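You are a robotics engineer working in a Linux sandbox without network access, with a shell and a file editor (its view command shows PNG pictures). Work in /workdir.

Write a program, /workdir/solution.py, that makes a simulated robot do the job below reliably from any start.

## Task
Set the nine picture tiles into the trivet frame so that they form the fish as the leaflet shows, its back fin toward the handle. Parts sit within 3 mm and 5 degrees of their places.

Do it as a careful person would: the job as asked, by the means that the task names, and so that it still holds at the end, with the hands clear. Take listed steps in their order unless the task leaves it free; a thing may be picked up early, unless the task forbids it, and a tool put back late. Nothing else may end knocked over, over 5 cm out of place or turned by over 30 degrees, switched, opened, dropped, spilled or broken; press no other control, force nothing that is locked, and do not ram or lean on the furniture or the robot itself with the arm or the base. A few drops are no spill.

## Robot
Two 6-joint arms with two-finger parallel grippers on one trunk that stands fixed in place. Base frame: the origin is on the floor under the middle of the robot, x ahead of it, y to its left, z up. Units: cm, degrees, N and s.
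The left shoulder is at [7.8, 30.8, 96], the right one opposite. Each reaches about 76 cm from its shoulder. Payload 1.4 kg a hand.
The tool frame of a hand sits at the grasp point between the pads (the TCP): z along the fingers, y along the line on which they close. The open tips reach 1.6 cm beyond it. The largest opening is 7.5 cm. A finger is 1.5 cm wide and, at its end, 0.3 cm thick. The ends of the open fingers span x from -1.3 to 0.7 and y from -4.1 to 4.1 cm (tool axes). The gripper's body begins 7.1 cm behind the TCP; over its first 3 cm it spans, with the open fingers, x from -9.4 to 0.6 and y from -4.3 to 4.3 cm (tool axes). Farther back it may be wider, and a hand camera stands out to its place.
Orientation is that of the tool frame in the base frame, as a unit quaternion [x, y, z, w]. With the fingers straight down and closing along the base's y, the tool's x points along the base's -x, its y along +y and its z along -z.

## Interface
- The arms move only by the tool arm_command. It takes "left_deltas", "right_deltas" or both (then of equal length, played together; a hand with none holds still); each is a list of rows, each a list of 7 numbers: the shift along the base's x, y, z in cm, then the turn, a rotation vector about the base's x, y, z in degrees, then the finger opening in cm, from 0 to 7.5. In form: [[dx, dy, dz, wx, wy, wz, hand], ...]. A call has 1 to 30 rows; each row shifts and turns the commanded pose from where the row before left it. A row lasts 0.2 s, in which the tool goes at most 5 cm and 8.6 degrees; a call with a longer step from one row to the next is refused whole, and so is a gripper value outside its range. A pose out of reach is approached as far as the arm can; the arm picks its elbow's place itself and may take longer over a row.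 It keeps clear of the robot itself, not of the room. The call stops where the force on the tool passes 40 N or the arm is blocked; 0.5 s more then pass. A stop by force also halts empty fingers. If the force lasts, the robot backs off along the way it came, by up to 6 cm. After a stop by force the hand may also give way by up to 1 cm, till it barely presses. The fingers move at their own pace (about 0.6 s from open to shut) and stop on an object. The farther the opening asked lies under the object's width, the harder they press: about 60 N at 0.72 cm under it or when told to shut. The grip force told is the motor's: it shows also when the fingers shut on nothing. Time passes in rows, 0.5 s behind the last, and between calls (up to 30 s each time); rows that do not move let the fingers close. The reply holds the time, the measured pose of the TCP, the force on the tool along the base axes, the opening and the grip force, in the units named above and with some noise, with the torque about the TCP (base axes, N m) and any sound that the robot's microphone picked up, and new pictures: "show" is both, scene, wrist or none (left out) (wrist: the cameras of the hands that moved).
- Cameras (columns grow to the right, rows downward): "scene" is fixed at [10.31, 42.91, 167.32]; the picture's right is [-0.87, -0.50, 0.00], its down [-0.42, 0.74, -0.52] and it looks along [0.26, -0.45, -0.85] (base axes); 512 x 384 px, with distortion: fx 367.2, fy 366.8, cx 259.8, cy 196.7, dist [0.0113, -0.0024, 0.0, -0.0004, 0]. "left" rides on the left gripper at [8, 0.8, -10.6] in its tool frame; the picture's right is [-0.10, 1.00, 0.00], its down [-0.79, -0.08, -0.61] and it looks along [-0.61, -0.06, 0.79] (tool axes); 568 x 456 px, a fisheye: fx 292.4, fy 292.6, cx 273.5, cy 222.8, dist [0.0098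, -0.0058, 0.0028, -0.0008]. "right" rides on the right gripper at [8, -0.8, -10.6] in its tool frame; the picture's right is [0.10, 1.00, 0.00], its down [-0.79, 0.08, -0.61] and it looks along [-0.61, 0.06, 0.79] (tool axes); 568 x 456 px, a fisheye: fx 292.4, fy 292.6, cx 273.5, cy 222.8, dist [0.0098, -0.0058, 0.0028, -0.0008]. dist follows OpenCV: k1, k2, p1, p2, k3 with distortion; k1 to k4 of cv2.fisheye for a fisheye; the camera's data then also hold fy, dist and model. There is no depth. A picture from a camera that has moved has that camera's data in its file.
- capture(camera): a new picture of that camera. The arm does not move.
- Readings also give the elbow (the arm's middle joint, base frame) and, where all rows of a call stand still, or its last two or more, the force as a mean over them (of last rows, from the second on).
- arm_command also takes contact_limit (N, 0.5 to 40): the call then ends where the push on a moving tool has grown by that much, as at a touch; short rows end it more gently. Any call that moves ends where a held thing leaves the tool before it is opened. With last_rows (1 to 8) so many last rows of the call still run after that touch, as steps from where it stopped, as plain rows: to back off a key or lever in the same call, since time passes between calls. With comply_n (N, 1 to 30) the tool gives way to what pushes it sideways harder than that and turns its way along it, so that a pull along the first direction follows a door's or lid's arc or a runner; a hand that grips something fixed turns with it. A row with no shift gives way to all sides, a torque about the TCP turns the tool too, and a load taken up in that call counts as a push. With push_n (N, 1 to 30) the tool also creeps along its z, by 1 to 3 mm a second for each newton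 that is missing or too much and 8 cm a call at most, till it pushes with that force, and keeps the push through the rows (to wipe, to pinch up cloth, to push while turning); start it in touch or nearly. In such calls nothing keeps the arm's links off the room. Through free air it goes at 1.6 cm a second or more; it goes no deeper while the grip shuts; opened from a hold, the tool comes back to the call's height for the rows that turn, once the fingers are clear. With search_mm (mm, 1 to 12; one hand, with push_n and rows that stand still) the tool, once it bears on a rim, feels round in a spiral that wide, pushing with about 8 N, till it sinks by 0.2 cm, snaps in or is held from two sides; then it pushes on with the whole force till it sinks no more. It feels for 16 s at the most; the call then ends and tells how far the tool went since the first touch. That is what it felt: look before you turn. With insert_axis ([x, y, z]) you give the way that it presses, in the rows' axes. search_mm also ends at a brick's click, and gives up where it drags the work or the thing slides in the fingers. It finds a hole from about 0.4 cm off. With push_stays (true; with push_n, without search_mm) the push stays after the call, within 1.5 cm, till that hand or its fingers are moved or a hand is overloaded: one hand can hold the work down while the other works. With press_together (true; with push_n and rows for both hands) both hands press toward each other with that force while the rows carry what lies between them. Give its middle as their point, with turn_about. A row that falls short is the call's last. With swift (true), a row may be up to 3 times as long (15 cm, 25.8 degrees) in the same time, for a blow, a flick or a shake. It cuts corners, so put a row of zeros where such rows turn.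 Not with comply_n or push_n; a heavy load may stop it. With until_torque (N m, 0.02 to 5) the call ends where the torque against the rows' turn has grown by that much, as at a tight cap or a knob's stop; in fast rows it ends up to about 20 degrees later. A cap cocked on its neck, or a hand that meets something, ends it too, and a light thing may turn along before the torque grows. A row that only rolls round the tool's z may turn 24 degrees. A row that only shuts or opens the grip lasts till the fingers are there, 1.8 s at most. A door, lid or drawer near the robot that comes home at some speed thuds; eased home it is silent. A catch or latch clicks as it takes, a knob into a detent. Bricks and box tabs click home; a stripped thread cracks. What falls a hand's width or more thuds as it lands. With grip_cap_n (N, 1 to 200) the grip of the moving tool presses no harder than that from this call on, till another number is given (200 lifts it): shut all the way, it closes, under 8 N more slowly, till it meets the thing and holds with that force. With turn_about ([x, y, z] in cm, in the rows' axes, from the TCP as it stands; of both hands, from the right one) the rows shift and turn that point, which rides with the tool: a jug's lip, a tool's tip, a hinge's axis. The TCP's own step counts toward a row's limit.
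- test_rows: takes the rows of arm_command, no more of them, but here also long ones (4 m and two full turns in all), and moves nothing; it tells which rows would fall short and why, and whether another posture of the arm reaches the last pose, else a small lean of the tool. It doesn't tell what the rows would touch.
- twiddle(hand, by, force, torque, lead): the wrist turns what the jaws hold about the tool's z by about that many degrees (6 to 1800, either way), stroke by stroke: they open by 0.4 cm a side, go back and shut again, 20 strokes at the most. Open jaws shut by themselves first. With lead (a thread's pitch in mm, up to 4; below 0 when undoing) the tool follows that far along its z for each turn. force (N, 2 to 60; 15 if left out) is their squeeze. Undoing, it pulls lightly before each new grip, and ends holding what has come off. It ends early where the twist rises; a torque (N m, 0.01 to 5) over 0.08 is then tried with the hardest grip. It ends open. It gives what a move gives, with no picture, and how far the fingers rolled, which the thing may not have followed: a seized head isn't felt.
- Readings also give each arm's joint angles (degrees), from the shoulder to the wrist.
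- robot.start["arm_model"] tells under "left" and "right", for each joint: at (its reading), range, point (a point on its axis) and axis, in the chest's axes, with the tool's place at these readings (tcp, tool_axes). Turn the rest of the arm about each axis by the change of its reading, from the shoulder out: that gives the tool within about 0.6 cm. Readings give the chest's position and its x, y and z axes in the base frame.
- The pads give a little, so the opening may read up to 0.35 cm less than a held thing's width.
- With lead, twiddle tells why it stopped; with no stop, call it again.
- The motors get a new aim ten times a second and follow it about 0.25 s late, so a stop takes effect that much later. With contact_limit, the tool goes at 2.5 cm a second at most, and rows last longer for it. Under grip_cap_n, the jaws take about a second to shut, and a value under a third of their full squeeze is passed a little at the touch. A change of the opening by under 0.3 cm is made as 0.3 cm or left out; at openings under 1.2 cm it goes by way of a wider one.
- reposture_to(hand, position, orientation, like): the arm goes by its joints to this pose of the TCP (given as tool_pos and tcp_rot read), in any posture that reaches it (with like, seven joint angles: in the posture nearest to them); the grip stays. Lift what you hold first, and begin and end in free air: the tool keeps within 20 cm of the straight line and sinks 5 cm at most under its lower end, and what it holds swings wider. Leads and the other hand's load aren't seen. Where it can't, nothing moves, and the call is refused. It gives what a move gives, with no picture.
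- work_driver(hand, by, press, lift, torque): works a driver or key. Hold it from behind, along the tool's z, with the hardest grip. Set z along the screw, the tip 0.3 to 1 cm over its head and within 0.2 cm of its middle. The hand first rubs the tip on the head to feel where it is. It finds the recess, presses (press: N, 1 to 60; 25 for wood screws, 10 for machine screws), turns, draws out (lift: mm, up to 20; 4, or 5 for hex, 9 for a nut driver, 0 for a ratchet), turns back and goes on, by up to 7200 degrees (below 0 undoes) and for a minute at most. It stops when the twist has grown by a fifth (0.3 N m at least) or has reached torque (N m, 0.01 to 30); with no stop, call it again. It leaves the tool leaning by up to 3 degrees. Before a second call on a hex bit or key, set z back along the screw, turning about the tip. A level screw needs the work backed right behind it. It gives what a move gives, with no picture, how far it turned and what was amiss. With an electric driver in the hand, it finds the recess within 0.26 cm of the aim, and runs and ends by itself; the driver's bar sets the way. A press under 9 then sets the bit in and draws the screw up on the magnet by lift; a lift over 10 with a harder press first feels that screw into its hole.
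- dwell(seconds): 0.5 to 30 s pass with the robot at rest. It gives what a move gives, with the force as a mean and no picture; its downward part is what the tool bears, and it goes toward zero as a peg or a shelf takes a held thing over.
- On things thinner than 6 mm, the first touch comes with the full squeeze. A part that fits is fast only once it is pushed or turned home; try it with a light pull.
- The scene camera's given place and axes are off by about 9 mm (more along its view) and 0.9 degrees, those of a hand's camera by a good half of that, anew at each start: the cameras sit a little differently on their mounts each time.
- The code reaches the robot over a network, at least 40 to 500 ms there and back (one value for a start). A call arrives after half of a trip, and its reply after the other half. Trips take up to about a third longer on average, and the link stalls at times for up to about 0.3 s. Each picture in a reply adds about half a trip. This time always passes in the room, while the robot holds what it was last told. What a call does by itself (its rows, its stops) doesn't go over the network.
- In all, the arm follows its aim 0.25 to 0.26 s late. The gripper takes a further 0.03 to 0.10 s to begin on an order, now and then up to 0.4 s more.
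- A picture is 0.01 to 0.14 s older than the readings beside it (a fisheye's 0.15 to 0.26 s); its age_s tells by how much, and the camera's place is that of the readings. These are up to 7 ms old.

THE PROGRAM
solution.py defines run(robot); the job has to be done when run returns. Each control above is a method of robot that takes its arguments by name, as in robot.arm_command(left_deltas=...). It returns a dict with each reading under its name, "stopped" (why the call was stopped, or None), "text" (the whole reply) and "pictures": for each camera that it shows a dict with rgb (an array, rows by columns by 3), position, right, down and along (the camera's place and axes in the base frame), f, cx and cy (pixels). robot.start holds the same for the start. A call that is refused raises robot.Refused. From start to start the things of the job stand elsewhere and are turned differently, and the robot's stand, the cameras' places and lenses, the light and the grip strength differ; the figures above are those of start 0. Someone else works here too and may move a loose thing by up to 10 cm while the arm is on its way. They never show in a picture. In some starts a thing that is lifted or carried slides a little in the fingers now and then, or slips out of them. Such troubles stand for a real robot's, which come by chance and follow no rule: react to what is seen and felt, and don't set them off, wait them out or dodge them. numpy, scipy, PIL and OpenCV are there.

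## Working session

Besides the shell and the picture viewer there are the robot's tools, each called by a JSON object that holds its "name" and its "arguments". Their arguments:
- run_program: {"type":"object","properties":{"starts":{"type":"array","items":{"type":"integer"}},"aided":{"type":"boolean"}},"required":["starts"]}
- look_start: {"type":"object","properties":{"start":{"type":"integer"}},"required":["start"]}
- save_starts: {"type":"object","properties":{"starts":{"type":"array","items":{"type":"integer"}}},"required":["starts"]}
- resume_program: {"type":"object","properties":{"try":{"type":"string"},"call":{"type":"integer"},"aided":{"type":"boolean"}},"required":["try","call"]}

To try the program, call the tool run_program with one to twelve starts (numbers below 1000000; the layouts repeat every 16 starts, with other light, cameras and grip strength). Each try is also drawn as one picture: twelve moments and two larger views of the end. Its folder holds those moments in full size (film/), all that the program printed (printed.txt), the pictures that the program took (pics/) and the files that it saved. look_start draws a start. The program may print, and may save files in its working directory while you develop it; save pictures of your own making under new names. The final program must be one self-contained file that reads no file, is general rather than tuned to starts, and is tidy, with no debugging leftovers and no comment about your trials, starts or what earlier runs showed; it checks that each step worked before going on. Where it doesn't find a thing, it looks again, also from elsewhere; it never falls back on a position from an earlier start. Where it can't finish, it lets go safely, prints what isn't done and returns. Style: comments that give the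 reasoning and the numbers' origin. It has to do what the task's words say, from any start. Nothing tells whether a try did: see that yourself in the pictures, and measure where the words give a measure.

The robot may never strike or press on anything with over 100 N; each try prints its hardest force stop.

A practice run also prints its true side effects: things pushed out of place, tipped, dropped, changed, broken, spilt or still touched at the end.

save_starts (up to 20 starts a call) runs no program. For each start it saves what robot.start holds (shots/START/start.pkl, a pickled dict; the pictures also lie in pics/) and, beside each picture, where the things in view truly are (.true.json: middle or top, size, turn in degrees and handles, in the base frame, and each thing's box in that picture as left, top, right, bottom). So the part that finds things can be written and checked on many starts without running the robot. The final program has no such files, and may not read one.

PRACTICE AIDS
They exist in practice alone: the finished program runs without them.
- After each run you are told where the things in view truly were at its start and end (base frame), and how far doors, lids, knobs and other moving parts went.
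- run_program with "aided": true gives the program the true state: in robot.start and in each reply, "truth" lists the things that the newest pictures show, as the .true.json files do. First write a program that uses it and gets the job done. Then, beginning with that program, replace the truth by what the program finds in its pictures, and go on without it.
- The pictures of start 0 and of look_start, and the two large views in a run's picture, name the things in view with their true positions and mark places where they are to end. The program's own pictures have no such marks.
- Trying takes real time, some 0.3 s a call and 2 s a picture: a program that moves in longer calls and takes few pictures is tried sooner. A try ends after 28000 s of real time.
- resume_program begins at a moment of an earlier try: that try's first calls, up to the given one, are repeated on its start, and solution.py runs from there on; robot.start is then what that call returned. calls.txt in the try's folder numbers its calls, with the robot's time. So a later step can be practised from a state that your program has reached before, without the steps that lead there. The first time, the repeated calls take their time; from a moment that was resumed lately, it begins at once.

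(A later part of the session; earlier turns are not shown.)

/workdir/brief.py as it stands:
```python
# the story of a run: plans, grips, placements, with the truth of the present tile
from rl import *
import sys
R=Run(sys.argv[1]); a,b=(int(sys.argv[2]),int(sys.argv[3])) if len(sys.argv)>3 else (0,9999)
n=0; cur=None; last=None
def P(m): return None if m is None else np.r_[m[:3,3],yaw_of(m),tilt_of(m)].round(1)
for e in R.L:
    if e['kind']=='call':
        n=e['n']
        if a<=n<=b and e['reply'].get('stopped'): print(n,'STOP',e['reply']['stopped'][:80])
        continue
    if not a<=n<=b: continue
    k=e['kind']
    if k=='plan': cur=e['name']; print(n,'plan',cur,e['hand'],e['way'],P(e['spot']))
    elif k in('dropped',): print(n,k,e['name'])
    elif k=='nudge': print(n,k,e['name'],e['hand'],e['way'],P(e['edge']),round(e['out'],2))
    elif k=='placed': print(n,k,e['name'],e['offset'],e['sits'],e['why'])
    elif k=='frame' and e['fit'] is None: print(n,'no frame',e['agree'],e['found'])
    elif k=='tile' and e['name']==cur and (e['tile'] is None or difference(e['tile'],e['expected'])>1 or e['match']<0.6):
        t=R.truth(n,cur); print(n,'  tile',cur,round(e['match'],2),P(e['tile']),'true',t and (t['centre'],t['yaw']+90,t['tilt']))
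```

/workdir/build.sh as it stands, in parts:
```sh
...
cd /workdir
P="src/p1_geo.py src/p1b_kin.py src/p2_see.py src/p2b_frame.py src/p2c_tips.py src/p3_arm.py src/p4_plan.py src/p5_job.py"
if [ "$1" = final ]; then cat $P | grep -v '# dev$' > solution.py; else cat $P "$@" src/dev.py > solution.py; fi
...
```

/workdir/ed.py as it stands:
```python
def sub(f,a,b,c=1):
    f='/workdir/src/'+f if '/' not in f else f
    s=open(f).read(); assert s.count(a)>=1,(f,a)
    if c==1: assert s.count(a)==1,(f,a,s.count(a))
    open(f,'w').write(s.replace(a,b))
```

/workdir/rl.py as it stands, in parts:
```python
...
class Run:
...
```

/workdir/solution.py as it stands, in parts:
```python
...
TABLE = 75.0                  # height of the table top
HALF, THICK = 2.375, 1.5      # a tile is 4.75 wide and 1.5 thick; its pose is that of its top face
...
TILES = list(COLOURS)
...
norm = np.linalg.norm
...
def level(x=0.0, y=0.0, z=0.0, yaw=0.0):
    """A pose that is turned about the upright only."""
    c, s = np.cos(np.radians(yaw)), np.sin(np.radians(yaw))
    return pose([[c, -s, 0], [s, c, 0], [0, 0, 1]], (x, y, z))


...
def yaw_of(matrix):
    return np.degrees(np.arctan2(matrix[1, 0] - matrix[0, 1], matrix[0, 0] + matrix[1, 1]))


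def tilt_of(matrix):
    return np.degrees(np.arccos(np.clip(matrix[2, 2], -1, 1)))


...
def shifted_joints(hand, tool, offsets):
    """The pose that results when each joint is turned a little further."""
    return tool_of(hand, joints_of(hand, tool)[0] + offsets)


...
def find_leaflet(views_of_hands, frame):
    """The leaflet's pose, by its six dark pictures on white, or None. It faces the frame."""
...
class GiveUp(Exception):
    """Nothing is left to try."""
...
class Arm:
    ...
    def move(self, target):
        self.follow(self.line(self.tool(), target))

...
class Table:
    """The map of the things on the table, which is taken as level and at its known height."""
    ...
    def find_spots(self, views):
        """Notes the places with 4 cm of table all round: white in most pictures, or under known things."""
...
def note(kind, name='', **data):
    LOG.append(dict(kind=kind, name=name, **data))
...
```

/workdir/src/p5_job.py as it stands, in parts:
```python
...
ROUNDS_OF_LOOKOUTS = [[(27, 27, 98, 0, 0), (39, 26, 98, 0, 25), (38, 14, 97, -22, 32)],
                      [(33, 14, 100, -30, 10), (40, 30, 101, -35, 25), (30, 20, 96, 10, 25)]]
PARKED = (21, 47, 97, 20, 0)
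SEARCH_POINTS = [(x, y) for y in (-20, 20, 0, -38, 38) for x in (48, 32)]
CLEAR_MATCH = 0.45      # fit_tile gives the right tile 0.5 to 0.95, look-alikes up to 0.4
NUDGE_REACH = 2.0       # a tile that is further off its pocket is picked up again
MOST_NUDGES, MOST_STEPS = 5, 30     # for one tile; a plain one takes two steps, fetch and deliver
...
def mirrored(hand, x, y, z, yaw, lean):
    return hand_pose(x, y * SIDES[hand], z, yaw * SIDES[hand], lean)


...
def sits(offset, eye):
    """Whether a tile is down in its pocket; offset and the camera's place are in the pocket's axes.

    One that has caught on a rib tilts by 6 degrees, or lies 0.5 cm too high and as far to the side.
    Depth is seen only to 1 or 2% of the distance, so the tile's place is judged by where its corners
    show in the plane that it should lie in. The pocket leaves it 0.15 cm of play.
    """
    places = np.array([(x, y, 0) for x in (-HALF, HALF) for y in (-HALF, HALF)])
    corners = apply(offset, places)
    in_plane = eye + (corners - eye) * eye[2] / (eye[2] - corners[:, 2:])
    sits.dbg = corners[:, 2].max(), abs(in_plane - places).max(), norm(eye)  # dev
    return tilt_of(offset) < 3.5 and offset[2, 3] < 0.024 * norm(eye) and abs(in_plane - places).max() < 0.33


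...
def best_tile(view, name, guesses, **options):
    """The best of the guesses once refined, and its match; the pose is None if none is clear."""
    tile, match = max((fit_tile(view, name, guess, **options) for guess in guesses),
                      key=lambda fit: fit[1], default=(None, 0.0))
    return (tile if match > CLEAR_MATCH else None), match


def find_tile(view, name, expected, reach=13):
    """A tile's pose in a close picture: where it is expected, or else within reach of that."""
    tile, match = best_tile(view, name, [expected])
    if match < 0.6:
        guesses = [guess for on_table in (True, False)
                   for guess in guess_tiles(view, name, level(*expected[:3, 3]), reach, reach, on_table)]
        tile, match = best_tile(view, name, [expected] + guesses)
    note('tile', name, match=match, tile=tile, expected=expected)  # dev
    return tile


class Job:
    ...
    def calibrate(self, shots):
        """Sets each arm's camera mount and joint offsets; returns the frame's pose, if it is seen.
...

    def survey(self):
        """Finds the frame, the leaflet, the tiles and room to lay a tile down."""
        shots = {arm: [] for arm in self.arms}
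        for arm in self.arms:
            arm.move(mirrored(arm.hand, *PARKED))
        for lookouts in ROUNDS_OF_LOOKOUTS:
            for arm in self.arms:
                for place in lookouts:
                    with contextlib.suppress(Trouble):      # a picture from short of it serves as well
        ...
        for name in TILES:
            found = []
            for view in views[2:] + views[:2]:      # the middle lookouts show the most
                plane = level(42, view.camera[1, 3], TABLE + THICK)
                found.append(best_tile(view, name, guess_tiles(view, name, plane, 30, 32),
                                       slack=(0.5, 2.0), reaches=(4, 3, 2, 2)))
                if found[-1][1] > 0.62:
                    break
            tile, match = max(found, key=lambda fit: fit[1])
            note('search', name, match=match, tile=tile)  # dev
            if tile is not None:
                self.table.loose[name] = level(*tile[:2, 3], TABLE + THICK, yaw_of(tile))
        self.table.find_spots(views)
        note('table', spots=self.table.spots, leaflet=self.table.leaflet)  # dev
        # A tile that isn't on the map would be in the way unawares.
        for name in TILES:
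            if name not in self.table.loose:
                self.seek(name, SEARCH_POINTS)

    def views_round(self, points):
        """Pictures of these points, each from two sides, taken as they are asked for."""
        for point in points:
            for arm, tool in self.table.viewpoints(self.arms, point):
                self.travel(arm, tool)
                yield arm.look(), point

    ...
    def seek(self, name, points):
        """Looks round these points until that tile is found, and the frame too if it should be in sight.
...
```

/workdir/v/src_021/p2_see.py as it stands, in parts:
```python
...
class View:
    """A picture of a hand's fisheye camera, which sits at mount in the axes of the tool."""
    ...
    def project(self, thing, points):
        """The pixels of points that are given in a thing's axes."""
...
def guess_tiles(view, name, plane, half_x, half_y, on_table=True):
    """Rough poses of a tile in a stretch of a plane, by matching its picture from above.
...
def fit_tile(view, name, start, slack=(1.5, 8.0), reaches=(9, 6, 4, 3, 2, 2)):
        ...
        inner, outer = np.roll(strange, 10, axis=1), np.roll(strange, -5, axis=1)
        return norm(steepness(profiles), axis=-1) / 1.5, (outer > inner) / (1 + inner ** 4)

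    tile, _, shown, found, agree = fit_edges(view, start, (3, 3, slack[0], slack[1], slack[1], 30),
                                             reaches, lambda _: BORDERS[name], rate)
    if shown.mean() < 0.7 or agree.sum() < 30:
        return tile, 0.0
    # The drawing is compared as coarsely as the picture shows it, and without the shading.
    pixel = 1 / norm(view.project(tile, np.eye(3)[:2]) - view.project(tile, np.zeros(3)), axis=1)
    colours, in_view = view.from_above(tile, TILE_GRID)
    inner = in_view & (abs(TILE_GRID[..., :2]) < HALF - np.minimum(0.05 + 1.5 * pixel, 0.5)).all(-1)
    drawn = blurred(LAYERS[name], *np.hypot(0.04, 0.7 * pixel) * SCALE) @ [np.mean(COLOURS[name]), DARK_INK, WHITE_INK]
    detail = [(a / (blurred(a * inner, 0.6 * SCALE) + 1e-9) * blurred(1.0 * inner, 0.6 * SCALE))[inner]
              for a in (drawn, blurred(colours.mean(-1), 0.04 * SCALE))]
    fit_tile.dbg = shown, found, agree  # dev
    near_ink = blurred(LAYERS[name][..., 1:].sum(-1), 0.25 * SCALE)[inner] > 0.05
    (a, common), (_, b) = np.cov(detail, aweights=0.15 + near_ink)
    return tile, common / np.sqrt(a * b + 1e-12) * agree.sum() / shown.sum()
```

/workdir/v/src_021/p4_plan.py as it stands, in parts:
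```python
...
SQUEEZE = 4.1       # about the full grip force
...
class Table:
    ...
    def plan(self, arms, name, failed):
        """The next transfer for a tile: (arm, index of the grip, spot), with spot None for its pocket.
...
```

{"name": "run_program", "arguments": {"starts": [23,27,28,30,31,18], "aided": true}}

```text
start 23: the program ran to its end; ended at 483 s after 391 calls; force stops 0; side effects: none; picture: runs/023_start23/film.png
truly, at the start (base frame, cm): teal picture tile middle [44.1, -41.4, 75.7], turned 89.0 degrees; yellow picture tile middle [56.9, 8.4, 75.7], turned -117.0 degrees; blue picture tile middle [43.0, 29.2, 75.7], turned -1.0 degrees; pink picture tile middle [32.7, -13.9, 75.7], turned -71.0 degrees; orange picture tile middle [35.9, 14.5, 75.7], turned 87.0 degrees; green picture tile middle [54.7, -28.8, 75.7], turned 68.0 degrees; purple picture tile middle [36.4, 7.0, 75.7], turned 150.0 degrees; red picture tile middle [45.9, 13.1, 75.7], turned -134.0 degrees; grey picture tile middle [42.7, -26.9, 75.7], turned 104.0 degrees; trivet frame middle [47.8, -8.0, 75.8], turned -90.0 degrees; mould yoke middle [41.5, 47.0, 77.3], turned 0.0 degrees; mould yoke middle [48.0, 47.0, 77.3], turned 0.0 degrees
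truly, at the end (base frame, cm): teal picture tile middle [51.2, -2.8, 76.7], turned -89.0 degrees; yellow picture tile middle [51.2, -8.0, 76.7], turned -90.0 degrees; blue picture tile middle [51.2, -13.2, 76.7], turned -90.0 degrees; pink picture tile middle [46.0, -2.8, 76.7], turned -90.0 degrees; orange picture tile middle [45.9, -8.0, 76.7], turned -90.0 degrees; green picture tile middle [46.0, -13.2, 76.7], turned -90.0 degrees; purple picture tile middle [40.8, -2.8, 76.7], turned -90.0 degrees; red picture tile middle [40.8, -7.9, 76.7], turned -90.0 degrees; grey picture tile middle [40.8, -13.1, 76.7], turned -90.0 degrees; plaster mould half middle [57.1, 47.0, 80.2], turned 90.0 degrees
truly, parts that move: spares box back clip turns from 0 (shut) to 120 (open) degrees: 0 at the start, 0 to 0 on the way, 0 at the end
All nine tiles are seated.

start 27: the program ran to its end; ended at 804 s after 481 calls; force stops 0; side effects: none; picture: runs/023_start27/film.png
truly, at the start (base frame, cm): teal picture tile middle [31.6, -25.5, 75.7], turned -97.0 degrees; yellow picture tile middle [54.8, 24.4, 75.7], turned 135.0 degrees; blue picture tile middle [33.2, 45.4, 75.7], turned -97.0 degrees; pink picture tile middle [52.5, -17.2, 75.7], turned -102.0 degrees; orange picture tile middle [42.3, 27.1, 75.7], turned 159.0 degrees; green picture tile middle [53.2, -9.5, 75.7], turned 29.0 degrees; purple picture tile middle [34.6, -10.8, 75.7], turned 72.0 degrees; red picture tile middle [29.3, 23.0, 75.7], turned -25.0 degrees; grey picture tile middle [39.3, -24.9, 75.7], turned 109.0 degrees; trivet frame middle [42.8, 7.0, 75.8], turned -90.0 degrees
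truly, at the end (base frame, cm): teal picture tile middle [46.1, 12.2, 76.7], turned -90.0 degrees; yellow picture tile middle [46.2, 7.0, 76.7], turned -89.0 degrees; blue picture tile middle [46.2, 1.9, 76.7], turned -90.0 degrees; pink picture tile middle [41.1, 12.3, 76.7], turned -90.0 degrees; orange picture tile middle [41.1, 7.0, 76.7], turned -90.0 degrees; green picture tile middle [41.0, 1.8, 76.7], turned -90.0 degrees; purple picture tile middle [35.8, 12.2, 76.7], turned -90.0 degrees; red picture tile middle [35.8, 7.0, 76.7], turned -90.0 degrees; grey picture tile middle [35.8, 1.8, 76.7], turned -90.0 degrees; mould yoke middle [36.5, 62.0, 77.3], turned 0.0 degrees; mould yoke middle [43.0, 62.0, 77.3], turned 0.0 degrees; plaster mould half middle [52.1, 62.0, 80.2], turned 90.0 degrees
truly, parts that move: spares box back clip turns from 0 (shut) to 120 (open) degrees: 0 at the start, 0 to 0 on the way, 0 at the end
Setting the teal tile: the left hand was stopped: stopped in row 2 (left hand): the held thing left the tool; the commanded pose is now the measured one.
All nine tiles are seated.

start 28: the program ran to its end; ended at 565 s after 439 calls; force stops 0; side effects: none; picture: runs/023_start28/film.png
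truly, at the start (base frame, cm): teal picture tile middle [45.1, -22.8, 75.7], turned -154.0 degrees; yellow picture tile middle [54.1, 15.8, 75.7], turned 137.0 degrees; blue picture tile middle [45.7, 24.3, 75.7], turned 44.0 degrees; pink picture tile middle [36.4, -20.8, 75.7], turned -24.0 degrees; orange picture tile middle [45.9, 11.6, 75.7], turned 74.0 degrees; green picture tile middle [54.8, -23.1, 75.7], turned 69.0 degrees; purple picture tile middle [26.5, -9.0, 75.7], turned -138.0 degrees; red picture tile middle [36.5, 12.7, 75.7], turned 62.0 degrees; grey picture tile middle [48.7, -30.8, 75.7], turned -85.0 degrees; trivet frame middle [42.8, -3.0, 75.8], turned -90.0 degrees; leaflet middle [69.5, -3.2, 88.3], turned -91.0 degrees
truly, at the end (base frame, cm): teal picture tile middle [46.2, 2.2, 76.7], turned -90.0 degrees; yellow picture tile middle [46.2, -3.0, 76.7], turned -90.0 degrees; blue picture tile middle [46.2, -8.2, 76.7], turned -91.0 degrees; pink picture tile middle [41.0, 2.2, 76.7], turned -90.0 degrees; orange picture tile middle [41.0, -3.0, 76.7], turned -90.0 degrees; green picture tile middle [41.0, -8.2, 76.7], turned -90.0 degrees; purple picture tile middle [35.8, 2.2, 76.7], turned -91.0 degrees; red picture tile middle [35.8, -3.0, 76.7], turned -91.0 degrees; grey picture tile middle [35.8, -8.2, 76.7], turned -90.0 degrees
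truly, parts that move: spares box back clip turns from 0 (shut) to 120 (open) degrees: 0 at the start, 0 to 0 on the way, 0 at the end
Setting the yellow tile: the left hand was stopped: stopped in row 6 (left hand): the held thing left the tool; the commanded pose is now the measured one.
All nine tiles are seated.

start 30: the program ran to its end; ended at 430 s after 373 calls; force stops 0; side effects: none; picture: runs/023_start30/film.png
truly, at the start (base frame, cm): teal picture tile middle [31.8, -11.7, 75.7], turned 31.0 degrees; yellow picture tile middle [49.5, 22.3, 75.7], turned 148.0 degrees; blue picture tile middle [34.5, 23.8, 75.7], turned -121.0 degrees; pink picture tile middle [27.2, 3.3, 75.7], turned 88.0 degrees; orange picture tile middle [29.3, 37.9, 75.7], turned -118.0 degrees; green picture tile middle [52.4, -11.0, 75.7], turned -103.0 degrees; purple picture tile middle [26.5, 11.7, 75.7], turned -35.0 degrees; red picture tile middle [59.6, 28.6, 75.7], turned -81.0 degrees; grey picture tile middle [38.3, -22.2, 75.7], turned -21.0 degrees; trivet frame middle [42.8, 7.0, 75.8], turned -90.0 degrees; leaflet middle [70.5, 1.3, 88.3], turned -94.0 degrees
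truly, at the end (base frame, cm): teal picture tile middle [46.2, 12.2, 76.7], turned -90.0 degrees; yellow picture tile middle [46.2, 7.0, 76.7], turned -90.0 degrees; blue picture tile middle [46.2, 1.9, 76.7], turned -90.0 degrees; pink picture tile middle [41.0, 12.2, 76.7], turned -90.0 degrees; orange picture tile middle [41.0, 7.1, 76.7], turned -90.0 degrees; green picture tile middle [41.0, 1.8, 76.7], turned -90.0 degrees; purple picture tile middle [35.8, 12.3, 76.7], turned -90.0 degrees; red picture tile middle [35.7, 7.1, 76.7], turned -90.0 degrees; grey picture tile middle [35.8, 1.9, 76.7], turned -90.0 degrees; mould yoke middle [36.5, 62.0, 77.3], turned 0.0 degrees; mould yoke middle [43.0, 62.0, 77.3], turned 0.0 degrees; plaster mould half middle [52.1, 62.0, 80.2], turned 90.0 degrees; clamp bar middle [29.0, 80.0, 75.8], turned -90.0 degrees
truly, parts that move: spares box back clip turns from 0 (shut) to 120 (open) degrees: 0 at the start, 0 to 0 on the way, 0 at the end
Setting the orange tile: the left hand was stopped: stopped in row 2 (left hand): the held thing left the tool; the commanded pose is now the measured one.
Setting the purple tile: the purple tile is not in the fingers.
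All nine tiles are seated.

start 31: the program ran to its end; ended at 584 s after 426 calls; force stops 0; side effects: none; picture: runs/023_start31/film.png
truly, at the start (base frame, cm): teal picture tile middle [43.3, -30.8, 75.7], turned 130.0 degrees; yellow picture tile middle [57.2, 16.4, 75.7], turned 51.0 degrees; blue picture tile middle [37.4, 11.7, 75.7], turned -99.0 degrees; pink picture tile middle [42.7, -17.1, 75.7], turned 97.0 degrees; orange picture tile middle [36.1, 22.6, 75.7], turned -15.0 degrees; green picture tile middle [60.0, -16.7, 75.7], turned 175.0 degrees; purple picture tile middle [31.9, -25.9, 75.7], turned -99.0 degrees; red picture tile middle [45.7, 30.8, 75.7], turned 86.0 degrees; grey picture tile middle [58.6, -27.3, 75.7], turned -105.0 degrees; mould yoke middle [41.5, 52.0, 77.3], turned 0.0 degrees; mould yoke middle [48.0, 52.0, 77.3], turned 0.0 degrees; plaster mould half middle [57.1, 52.0, 80.2], turned 90.0 degrees; trivet frame middle [47.8, -3.0, 75.8], turned -90.0 degrees; clamp bar middle [34.0, 70.0, 75.8], turned -90.0 degrees
truly, at the end (base frame, cm): teal picture tile middle [51.2, 2.2, 76.7], turned -90.0 degrees; yellow picture tile middle [51.2, -3.1, 76.7], turned -90.0 degrees; blue picture tile middle [51.2, -8.2, 76.7], turned -90.0 degrees; pink picture tile middle [46.0, 2.2, 76.7], turned -90.0 degrees; orange picture tile middle [45.9, -3.0, 76.7], turned -90.0 degrees; green picture tile middle [46.0, -8.2, 76.7], turned -91.0 degrees; purple picture tile middle [40.8, 2.1, 76.7], turned -90.0 degrees; red picture tile middle [40.8, -3.0, 76.7], turned -91.0 degrees; grey picture tile middle [40.8, -8.2, 76.7], turned -90.0 degrees; mould yoke middle [41.5, 52.0, 77.3],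 turned 0.0 degrees; mould yoke middle [48.0, 52.0, 77.3], turned 0.0 degrees; plaster mould half middle [57.1, 52.0, 80.2], turned 90.0 degrees
truly, parts that move: spares box back clip turns from 0 (shut) to 120 (open) degrees: 0 at the start, 0 to 0 on the way, 0 at the end
Setting the orange tile: the left hand was stopped: stopped in row 1 (left hand): the held thing left the tool; the commanded pose is now the measured one.
Setting the purple tile: the right hand was stopped: stopped in row 2 (right hand): the held thing left the tool; the commanded pose is now the measured one.
All nine tiles are seated.

start 18: the program ran to its end; ended at 663 s after 521 calls; force stops 0; side effects: none; picture: runs/023_start18/film.png
truly, at the start (base frame, cm): teal picture tile middle [36.4, -32.8, 75.7], turned -48.0 degrees; yellow picture tile middle [65.5, 15.7, 75.7], turned -31.0 degrees; blue picture tile middle [51.2, 10.5, 75.7], turned -151.0 degrees; pink picture tile middle [44.9, -23.4, 75.7], turned 65.0 degrees; orange picture tile middle [40.5, 15.9, 75.7], turned 45.0 degrees; green picture tile middle [56.6, -23.0, 75.7], turned 79.0 degrees; purple picture tile middle [32.1, -7.3, 75.7], turned 159.0 degrees; red picture tile middle [56.2, 31.1, 75.7], turned 50.0 degrees; grey picture tile middle [53.6, -37.9, 75.7], turned -87.0 degrees; mould yoke middle [41.5, 47.0, 77.3], turned 0.0 degrees; mould yoke middle [48.0, 47.0, 77.3], turned 0.0 degrees; clamp bar middle [34.0, 65.0, 75.8], turned -90.0 degrees; plaster mould half middle [57.1, 47.0, 80.2], turned 90.0 degrees
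truly, at the end (base frame, cm): teal picture tile middle [51.2, -2.8, 76.7], turned -90.0 degrees; yellow picture tile middle [51.2, -8.0, 76.7], turned -91.0 degrees; blue picture tile middle [51.2, -13.2, 76.7], turned -90.0 degrees; pink picture tile middle [46.0, -2.8, 76.7], turned -90.0 degrees; orange picture tile middle [45.9, -8.0, 76.7], turned -90.0 degrees; green picture tile middle [46.0, -13.2, 76.7], turned -90.0 degrees; purple picture tile middle [40.8, -2.8, 76.7], turned -90.0 degrees; red picture tile middle [40.8, -8.0, 76.7], turned -90.0 degrees; grey picture tile middle [40.8, -13.2, 76.7], turned -91.0 degrees; mould yoke middle [41.5, 47.0, 77.3], turned 0.0 degrees; clamp bar middle [34.0, 65.0, 75.8], turned -90.0 degrees; mould yoke middle [48.0, 47.0, 77.3], turned 0.0 degrees; plaster mould half middle [57.1, 47.0, 80.2], turned 90.0 degrees
truly, parts that move: spares box back clip turns from 0 (shut) to 120 (open) degrees: 0 at the start, 0 to 0 on the way, 0 at the end
Setting the teal tile: the teal tile is not where it was.
Setting the teal tile: the right hand was stopped: stopped in row 2 (right hand): the held thing left the tool; the commanded pose is now the measured one.
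Setting the pink tile: the right hand was stopped: stopped in row 5 (right hand): the held thing left the tool; the commanded pose is now the measured one.
All nine tiles are seated.
```

```bash
cd /workdir && export OMP_NUM_THREADS=1 OPENBLAS_NUM_THREADS=1; cat > t35.py <<'E'
# grips and slips
from rl import *
import sys
A=[]
for d in sys.argv[1:]:
    R=Run(d); L=R.L; plan=None
    for i,e in enumerate(L):
        if e['kind']=='plan': plan=e
        if e['kind']=='gripped':
            h=plan['hand']; t0=[x for x in L[:i] if x['kind']=='call' and 't' in x['reply']][-1]; slip=None; k=0
            for x in L[i+1:]:
                if x['kind']!='call' or 't' not in x['reply']: continue
                rows=x['args'].get(h+'_deltas'); k+=bool(rows)
                if rows and rows[-1][6]!=SQUEEZE: break
                if abs(x['reply'][h+'_opening']-4.7)>0.3 or 'left the tool' in (x['reply'].get('stopped') or ''):
                    slip=(k,round(x['reply']['t']-t0['reply']['t'],1),x['reply'][h+'_opening'],np.array(x['reply'][h+'_tool_pos'])-t0['reply'][h+'_tool_pos']); break
            A.append(np.r_[plan['way'][1],plan['way'][2],e['miss'],e['opening'],t0['reply'][h+'_grip_force'],slip is not None])
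            if slip: print(d[5:],t0['n'],e['name'],h,plan['way'],e['miss'],e['opening'],t0['reply'][h+'_grip_force'],slip)
A=np.array(A); s=A[:,-1]>0; print(len(A),s.sum()); print(A[s].mean(0),A[s].std(0)); print(A[~s].mean(0),A[~s].std(0))
E
python t35.py runs/02[0-3]* runs/017* runs/014* | cut -c1-200;  for s in 23 27 28 30 31 18; do echo == $s; python brief.py runs/023_start$s | grep -v "True\|plan"; done
```

```text
021_start8 96 yellow left (0, 35, 1.2) [ 0.04 -0.06 -0.01  0.03  0.11 -0.53] 4.69 56.8 (3, 4.8, 4.12, array([ -5.03, -25.9 ,   4.69]))
021_start8 362 purple left (0, 10, 0.0) [-0.18 -0.03  0.06  0.19  0.01  0.56] 4.71 56.4 (3, 6.6, 4.09, array([ 9.72, 12.12,  4.16]))
023_start18 40 teal right (0, 25, 0.0) [ 0.07  0.03 -0.03  0.21  0.1   0.12] 4.68 51.9 (1, 1.2, 4.1, array([-0.09,  0.16,  4.32]))
023_start18 246 pink right (0, 15, 0.0) [ 0.05 -0.1   0.17  0.11  0.04 -0.13] 4.72 52.1 (3, 3.8, 4.13, array([0.84, 8.52, 4.98]))
023_start27 52 teal left (270, 0, 0.0) [-0.14  0.09  0.22 -0.32 -0.43  0.12] 4.72 48.5 (1, 2.1, 4.12, array([ 0.09, -0.01,  3.72]))
023_start28 68 yellow left (90, 15, 0.0) [-0.16 -0.11 -0.12  0.01 -0.15  0.04] 4.69 50.9 (3, 4.1, 4.13, array([-16.14,  -0.75,   4.94]))
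023_start30 174 orange left (0, 0, 0.0) [ 0.15  0.02 -0.03 -0.06  0.31 -0.23] 4.7 56.7 (1, 1.4, 4.11, array([-0.16, -0.01,  4.09]))
023_start30 256 purple left (0, 0, 0.0) [ 0.11  0.02  0.08 -0.2   0.05  0.02] 4.71 56.6 (1, 1.0, 3.83, array([-0.2 ,  0.24,  4.  ]))
023_start31 192 orange left (0, 20, 0.0) [ 0.03  0.05 -0.11  0.14 -0.1   0.33] 4.69 50.2 (2, 2.0, 4.14, array([ 0.24, -0.54,  4.21]))
023_start31 281 purple right (90, 5, 0.0) [ 0.12  0.1  -0.15  0.22  0.03  0.56] 4.71 50.2 (1, 1.4, 4.11, array([-0.39, -0.14,  4.29]))
017_start3 100 yellow right (0, 20, 0.0) [-0.05 -0.01 -0.04  0.04 -0.14 -0.17] 4.68 58.8 (1, 1.0, 3.68, array([-0.19, -0.08,  3.28]))
230 11
[13.18  0.11  0.   -0.    0.    0.03 -0.02  0.06  4.7  53.55  1.  ] [10.93  0.34  0.11  0.07  0.11  0.16  0.18  0.32  0.01  3.37  0.  ]
[11.32  0.03  0.   -0.01  0.03  0.01 -0.01 -0.02  4.71 50.97  0.  ] [11.22  0.2   0.09  0.09  0.08  0.18  0.16  0.28  0.01  4.63  0.  ]
== 23
197   tile orange 0.86 [ 36.6  15.8  77.3 178.    1.8] true ([35.9, 14.5, 75.7], 177.0, 0)
== 27
53 STOP stopped in row 2 (left hand): the held thing left the tool; the commanded pose i
59   tile teal 0.7 [ 28.5  -6.4  76.4 119.5   4.6] true ([28.8, -7.1, 75.7], 119.0, 0)
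458   tile grey 0.88 [35.6  2.5 78.2  3.2  4.6] true ([35.8, 2.1, 77.0], 2.0, 6)
458 placed grey [ 0.03  0.11  0.43  3.46 -0.02  2.15] False [ 0.58  0.64 16.16]
462   tile grey 0.94 [35.3  2.8 78.1  3.   6.1] true ([35.8, 2.1, 77.0], 2.0, 6)
462 placed grey [-0.1   0.28  0.32  6.21  0.32  2.07] False [ 0.59  0.43 16.1 ]
462 nudge grey left (0, 0, 0.0) [ 0.3  2.4  0.  90.   0. ] 0.51
== 28
71 STOP stopped in row 6 (left hand): the held thing left the tool; the commanded pose i
75   tile yellow 0.93 [  42.5   16.5   76.8 -144.2    3. ] true ([42.3, 16.6, 75.7], 217.0, 0)
435 placed green [ 0.01 -0.03  0.41 -0.38  3.69  0.2 ] False [ 0.58  0.18 24.85]
435   tile grey 0.0 None true ([35.8, -8.2, 76.7], 0.0, 0)
== 30
175 STOP stopped in row 2 (left hand): the held thing left the tool; the commanded pose i
261   tile purple 0.94 [25.1 11.8 76.6 50.1  1.5] true ([26.0, 12.1, 75.7], 50.0, 0)
369 placed purple [ 0.11  0.08  0.19  4.34 -1.87  0.36] False [ 0.45  0.21 25.22]
== 31
146   tile pink 0.79 [  37.3  -19.5   76.3 -176.6    1.5] true ([37.8, -18.5, 75.7], 186.0, 0)
194 STOP stopped in row 1 (left hand): the held thing left the tool; the commanded pose i
198   tile orange 0.92 [35.8 23.  76.7 83.3  2.5] true ([35.9, 22.9, 75.7], 84.0, 0)
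282 STOP stopped in row 2 (right hand): the held thing left the tool; the commanded pose 
422 placed green [-0.03  0.03  0.39 -0.64  3.56 -0.58] False [ 0.57  0.19 26.49]
422 placed grey [ 0.01  0.14  0.32 -3.04 -3.85 -1.31] False [ 0.61  0.22 25.18]
== 18
25   tile teal 0.0 None true ([31.7, -41.6, 75.7], 43.0, 0)
28   tile teal 0.78 [ 34.7 -41.1  76.4  44.    3.5] true ([31.7, -41.6, 75.7], 43.0, 0)
41 STOP stopped in row 2 (right hand): the held thing left the tool; the commanded pose 
45   tile teal 0.75 [ 34.3 -41.5  76.7  42.5   3. ] true ([31.7, -42.0, 75.7], 41.0, 0)
249 STOP stopped in row 5 (right hand): the held thing left the tool; the commanded pose 
253   tile pink 0.92 [ 48.1 -17.8  77.4 -60.7  22.9] true ([45.4, -18.5, 76.9], -64.0, 23)
```

```bash
cd /workdir && cp -r src v/src_023 && python - <<'E'
from ed import sub
s=open('src/p5_job.py').read()
a=s.index('    def survey('); b=s.index('    def views_round(')
s=s[:a]+'''    def look_out(self):
        """Starts the map with the frame and the leaflet; returns the pictures, hands alternating."""
        shots = {arm: [] for arm in self.arms}
        for arm in self.arms:
            arm.move(mirrored(arm.hand, *PARKED))
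        for lookouts in ROUNDS_OF_LOOKOUTS:
            for arm in self.arms:
                for place in lookouts:
                    with contextlib.suppress(Trouble):      # a picture from short of it serves as well
                        arm.move(mirrored(arm.hand, *place))
                    shots[arm].append((arm.picture(), arm.read()))
                arm.move(mirrored(arm.hand, *PARKED))
            if (frame := self.calibrate(shots)) is None:
                continue
            views = [[View(picture, shifted_joints(arm.hand, read, arm.offsets), arm.mount)
                      for picture, read in shots[arm]] for arm in self.arms]
            self.table = Table(frame, find_leaflet(views, frame))
            if self.table.leaflet is not None:
                break
        if self.table is None:
            raise GiveUp('the frame is not in sight')
        return [view for pair in zip(*views) for view in pair]

    def survey(self):
        """Finds the frame, the leaflet, the tiles and room to lay a tile down."""
        views = self.look_out()
        for name in TILES:
            found = []
            for view in views[2:] + views[:2]:      # the middle lookouts show the most
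                plane = level(42, view.camera[1, 3], TABLE + THICK)
                found.append(best_tile(view, name, guess_tiles(view, name, plane, 30, 32),
                                       slack=(0.5, 2.0), reaches=(4, 3, 2, 2)))
                if found[-1][1] > SURE_MATCH:
                    break
            tile, match = max(found, key=lambda fit: fit[1])
            note('search', name, match=match, tile=tile)  # dev
            if tile is not None:
                self.table.loose[name] = level(*tile[:2, 3], TABLE + THICK, yaw_of(tile))
        self.table.find_spots(views)
        note('table', spots=self.table.spots, leaflet=self.table.leaflet)  # dev
        # A tile that isn't on the map would be in the way unawares.
        for name in TILES:
            if name not in self.table.loose:
                with contextlib.suppress(Trouble, GiveUp):      # it is sought again in its turn
                    self.seek(name, SEARCH_POINTS)

'''+s[b:]
open('src/p5_job.py','w').write(s)
sub('p5_job.py','''            tile, match = max(found, key=lambda fit: fit[1])
            note('search', name, match=match, tile=tile)  # dev''','''            tile, _ = max(found, key=lambda fit: fit[1])
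            note('search', name, match=_, tile=tile)  # dev''')
sub('p5_job.py','''CLEAR_MATCH = 0.45      # fit_tile gives the right tile 0.5 to 0.95, look-alikes up to 0.4
''','''# The match of a tile's own drawing is 0.5 or more, even half hidden; that of a look-alike is under 0.4.
CLEAR_MATCH, SURE_MATCH = 0.45, 0.62
''')
sub('p5_job.py','''    if match < 0.6:
''','''    if match < SURE_MATCH:
''')
sub('p5_job.py','''        tile, match = best_tile(view, name, [expected] + guesses)
''','''        tile, match = best_tile(view, name, [expected] + guesses)
''')
sub('p5_job.py','''    return tilt_of(offset) < 3.5 and offset[2, 3] < 0.024 * norm(eye) and abs(in_plane - places).max() < 0.33
''','''    return (tilt_of(offset) < 0.22 * norm(eye) and offset[2, 3] < 0.024 * norm(eye)
            and abs(in_plane - places).max() < 0.33)
''')
sub('p5_job.py','''    Depth is seen only to 1 or 2% of the distance, so the tile's place is judged by where its corners
    show in the plane that it should lie in. The pocket leaves it 0.15 cm of play.
''','''    From 16 cm, the tilt is seen to 2 degrees and the depth to 0.3 cm, and worse from further off.
    So the place is judged by where the corners show in the plane that the tile should lie in.
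''')
sub('p2_see.py','''    pixel = 1 / norm(view.project(tile, np.eye(3)[:2]) - view.project(tile, np.zeros(3)), axis=1)
''','''    pixel = 1 / norm(view.project(tile, np.eye(3)[:2]) - view.project(tile, np.zeros(3)), axis=1).clip(1)
''')
E
./build.sh final; awk 'length>110{print FILENAME":"FNR": "length}' solution.py | wc -l; awk 'length>105' solution.py | cut -c1-150
python - <<'E'
import ast,collections
t=ast.parse(open('/workdir/solution.py').read())
loads=collections.Counter()
for n in ast.walk(t):
    if isinstance(n,ast.Name) and isinstance(n.ctx,ast.Load): loads[n.id]+=1
    if isinstance(n,ast.Attribute) and isinstance(n.ctx,ast.Load): loads[n.attr]+=1
for n in ast.walk(t):
    if isinstance(n,(ast.FunctionDef,ast.ClassDef)) and not loads[n.name]: print('unused def',n.name)
    if isinstance(n,ast.Name) and isinstance(n.ctx,ast.Store) and not loads[n.id] and n.id!='_': print('unused',n.id,n.lineno)
    if isinstance(n,ast.Attribute) and isinstance(n.ctx,ast.Store) and not loads[n.attr]: print('unused attr',n.attr,n.lineno)
    if isinstance(n,(ast.Import,ast.ImportFrom)):
        for a in n.names:
            if not loads[a.asname or a.name]: print('unused import',a.name)
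    if isinstance(n,ast.FunctionDef):
        l={x.id for x in ast.walk(n) if isinstance(x,ast.Name) and isinstance(x.ctx,ast.Load)}
        for x in ast.walk(n):
            if isinstance(x,ast.Name) and isinstance(x.ctx,ast.Store) and x.id not in l and x.id!='_': print('unused local',n.name,x.id)
            if isinstance(x,ast.arg) and x.arg not in l and x.arg not in('self','_'): print('unused arg',n.name,x.arg)
E
```

```text
1529 solution.py
13
    elbow = FOREARM_BEND + np.arccos((span ** 2 - UPPER_ARM ** 2 - FOREARM ** 2) / (2 * UPPER_ARM * FOREARM))
        self.usable = cv2.circle(np.zeros(self.rgb.shape[:2], np.uint8), self.centre.astype(int).tolist(), 300, 1, -1)
        columns, rows = np.moveaxis(np.clip(pixels + 0.5, 0, np.subtract(self.usable.shape[::-1], 1)), -1, 0)
        mask, model = (shrunk(cv2.warpAffine(a, turn, (size, size)), SCALE // scale) for a in (weight, picture))
        nearness = np.exp(-2 * cdist(points, TILE_GRID[::4, ::4][plain], 'sqeuclidean')) / (1 + (norm(hue, axis=1) / 0.04) ** 4)
    drawn = blurred(LAYERS[name], *np.hypot(0.04, 0.7 * pixel) * SCALE) @ [np.mean(COLOURS[name]), DARK_INK, WHITE_INK]
        rows, columns = np.nonzero(dark & (labels == np.bincount(labels[-1][dark[-1]], minlength=1).argmax()))
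        rays.append(mount[:3, :3] @ view.rays(corner + (np.array([end.mean(), rows.min()]) + 0.5) / zoom - 0.5))
        hand = cv2.dilate((np.max([v.rgb.max(-1) for v in views], 0) < 0.5).astype(np.uint8), np.ones((9, 9)))
        images += [(v, np.clip((blurred(v.rgb.min(-1), 1.5) - 0.52) / 0.2, -1, 1) * (1 - hand)) for v in views]
                score += cv2.remap(image.astype(np.float32), view.project(np.eye(4), spots).astype(np.float32),
        return self.opening == SQUEEZE and abs(self.readings[self.hand + '_opening'] - 2 * HALF + 0.1) < 0.4
        return np.array([pose((level(yaw=t * turn) @ from_vector(np.r_[0, 0, 0, t * tip]) @ start)[:3, :3],
            stopped = 'out of reach' if 'as far as' in self.readings['text'] else self.readings['stopped']
GRIPS = np.array([level(yaw=side) @ hand_pose(-0.4 - back, 0, -DEPTH, 0, lean) @ level(-TIP_NEAR, 0, -TIP_END)
        """How awkward poses are for an arm; infinite if out of range, at the leaflet or the other arm."""
        """One that has fallen into a wrong pocket is taken higher up, with the fingertips above the rim."""
        """Notes the places with 4 cm of table all round: white in most pictures, or under known things."""
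            table &= box_distance(self.leaflet, points, (0, -LEAFLET_HALF, -9), (99, LEAFLET_HALF, 9)) > 1
            first = picks + there + REGRIP_COST + 0.01 * norm((spots - self.loose[name])[:, None, None, :3, 3], axis=-1)
    Returns a pose at the pocket's edge, x outward, where a push would bring it in, and how far out it is.
            mount = find_mount([View(picture, read, arm.mount) for picture, read in shots[arm]], arm.mount)
                    sightings.append((arm.hand, read, inv(read) @ frame @ quarters, turn.T @ covariance @ turn))
        if table.off_centre(tile) > FRAME_HALF + 1.5 and tilt_of(tile) < 9 and tile[2, 3] < TABLE + THICK + 1.3:
                    if (tile := find_tile(view, other, level(*point[:2], TABLE + height), 16)) is not None:
        over_tile = any((box_distance(tile, tips * (1, 1, 0), (-HALF, -HALF, -1), (HALF, HALF, 1)) < 0.3).any()
            if corner_error(offset) < tolerance and abs(offset[2, 3] - height) < 0.25 and tilt_of(offset) < 3:
        hands = np.array([hand_pose(0, 0, 0, yaw, lean) @ level(-TIP_NEAR, 0, -TIP_END) for yaw, lean, _ in WAYS])
        """Looks at the whole picture; a tile that doesn't show in its pocket counts as seated no more."""
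    print(f'Not set in the frame: {", ".join(job.missing())}.' if job.missing() else 'All nine tiles are seated.')
unused local fit_tile found
unused local find_leaflet score
unused local find_leaflet score
unused def run
unused def __init__
unused def __init__
unused def __init__
unused def __init__
unused def __init__
```

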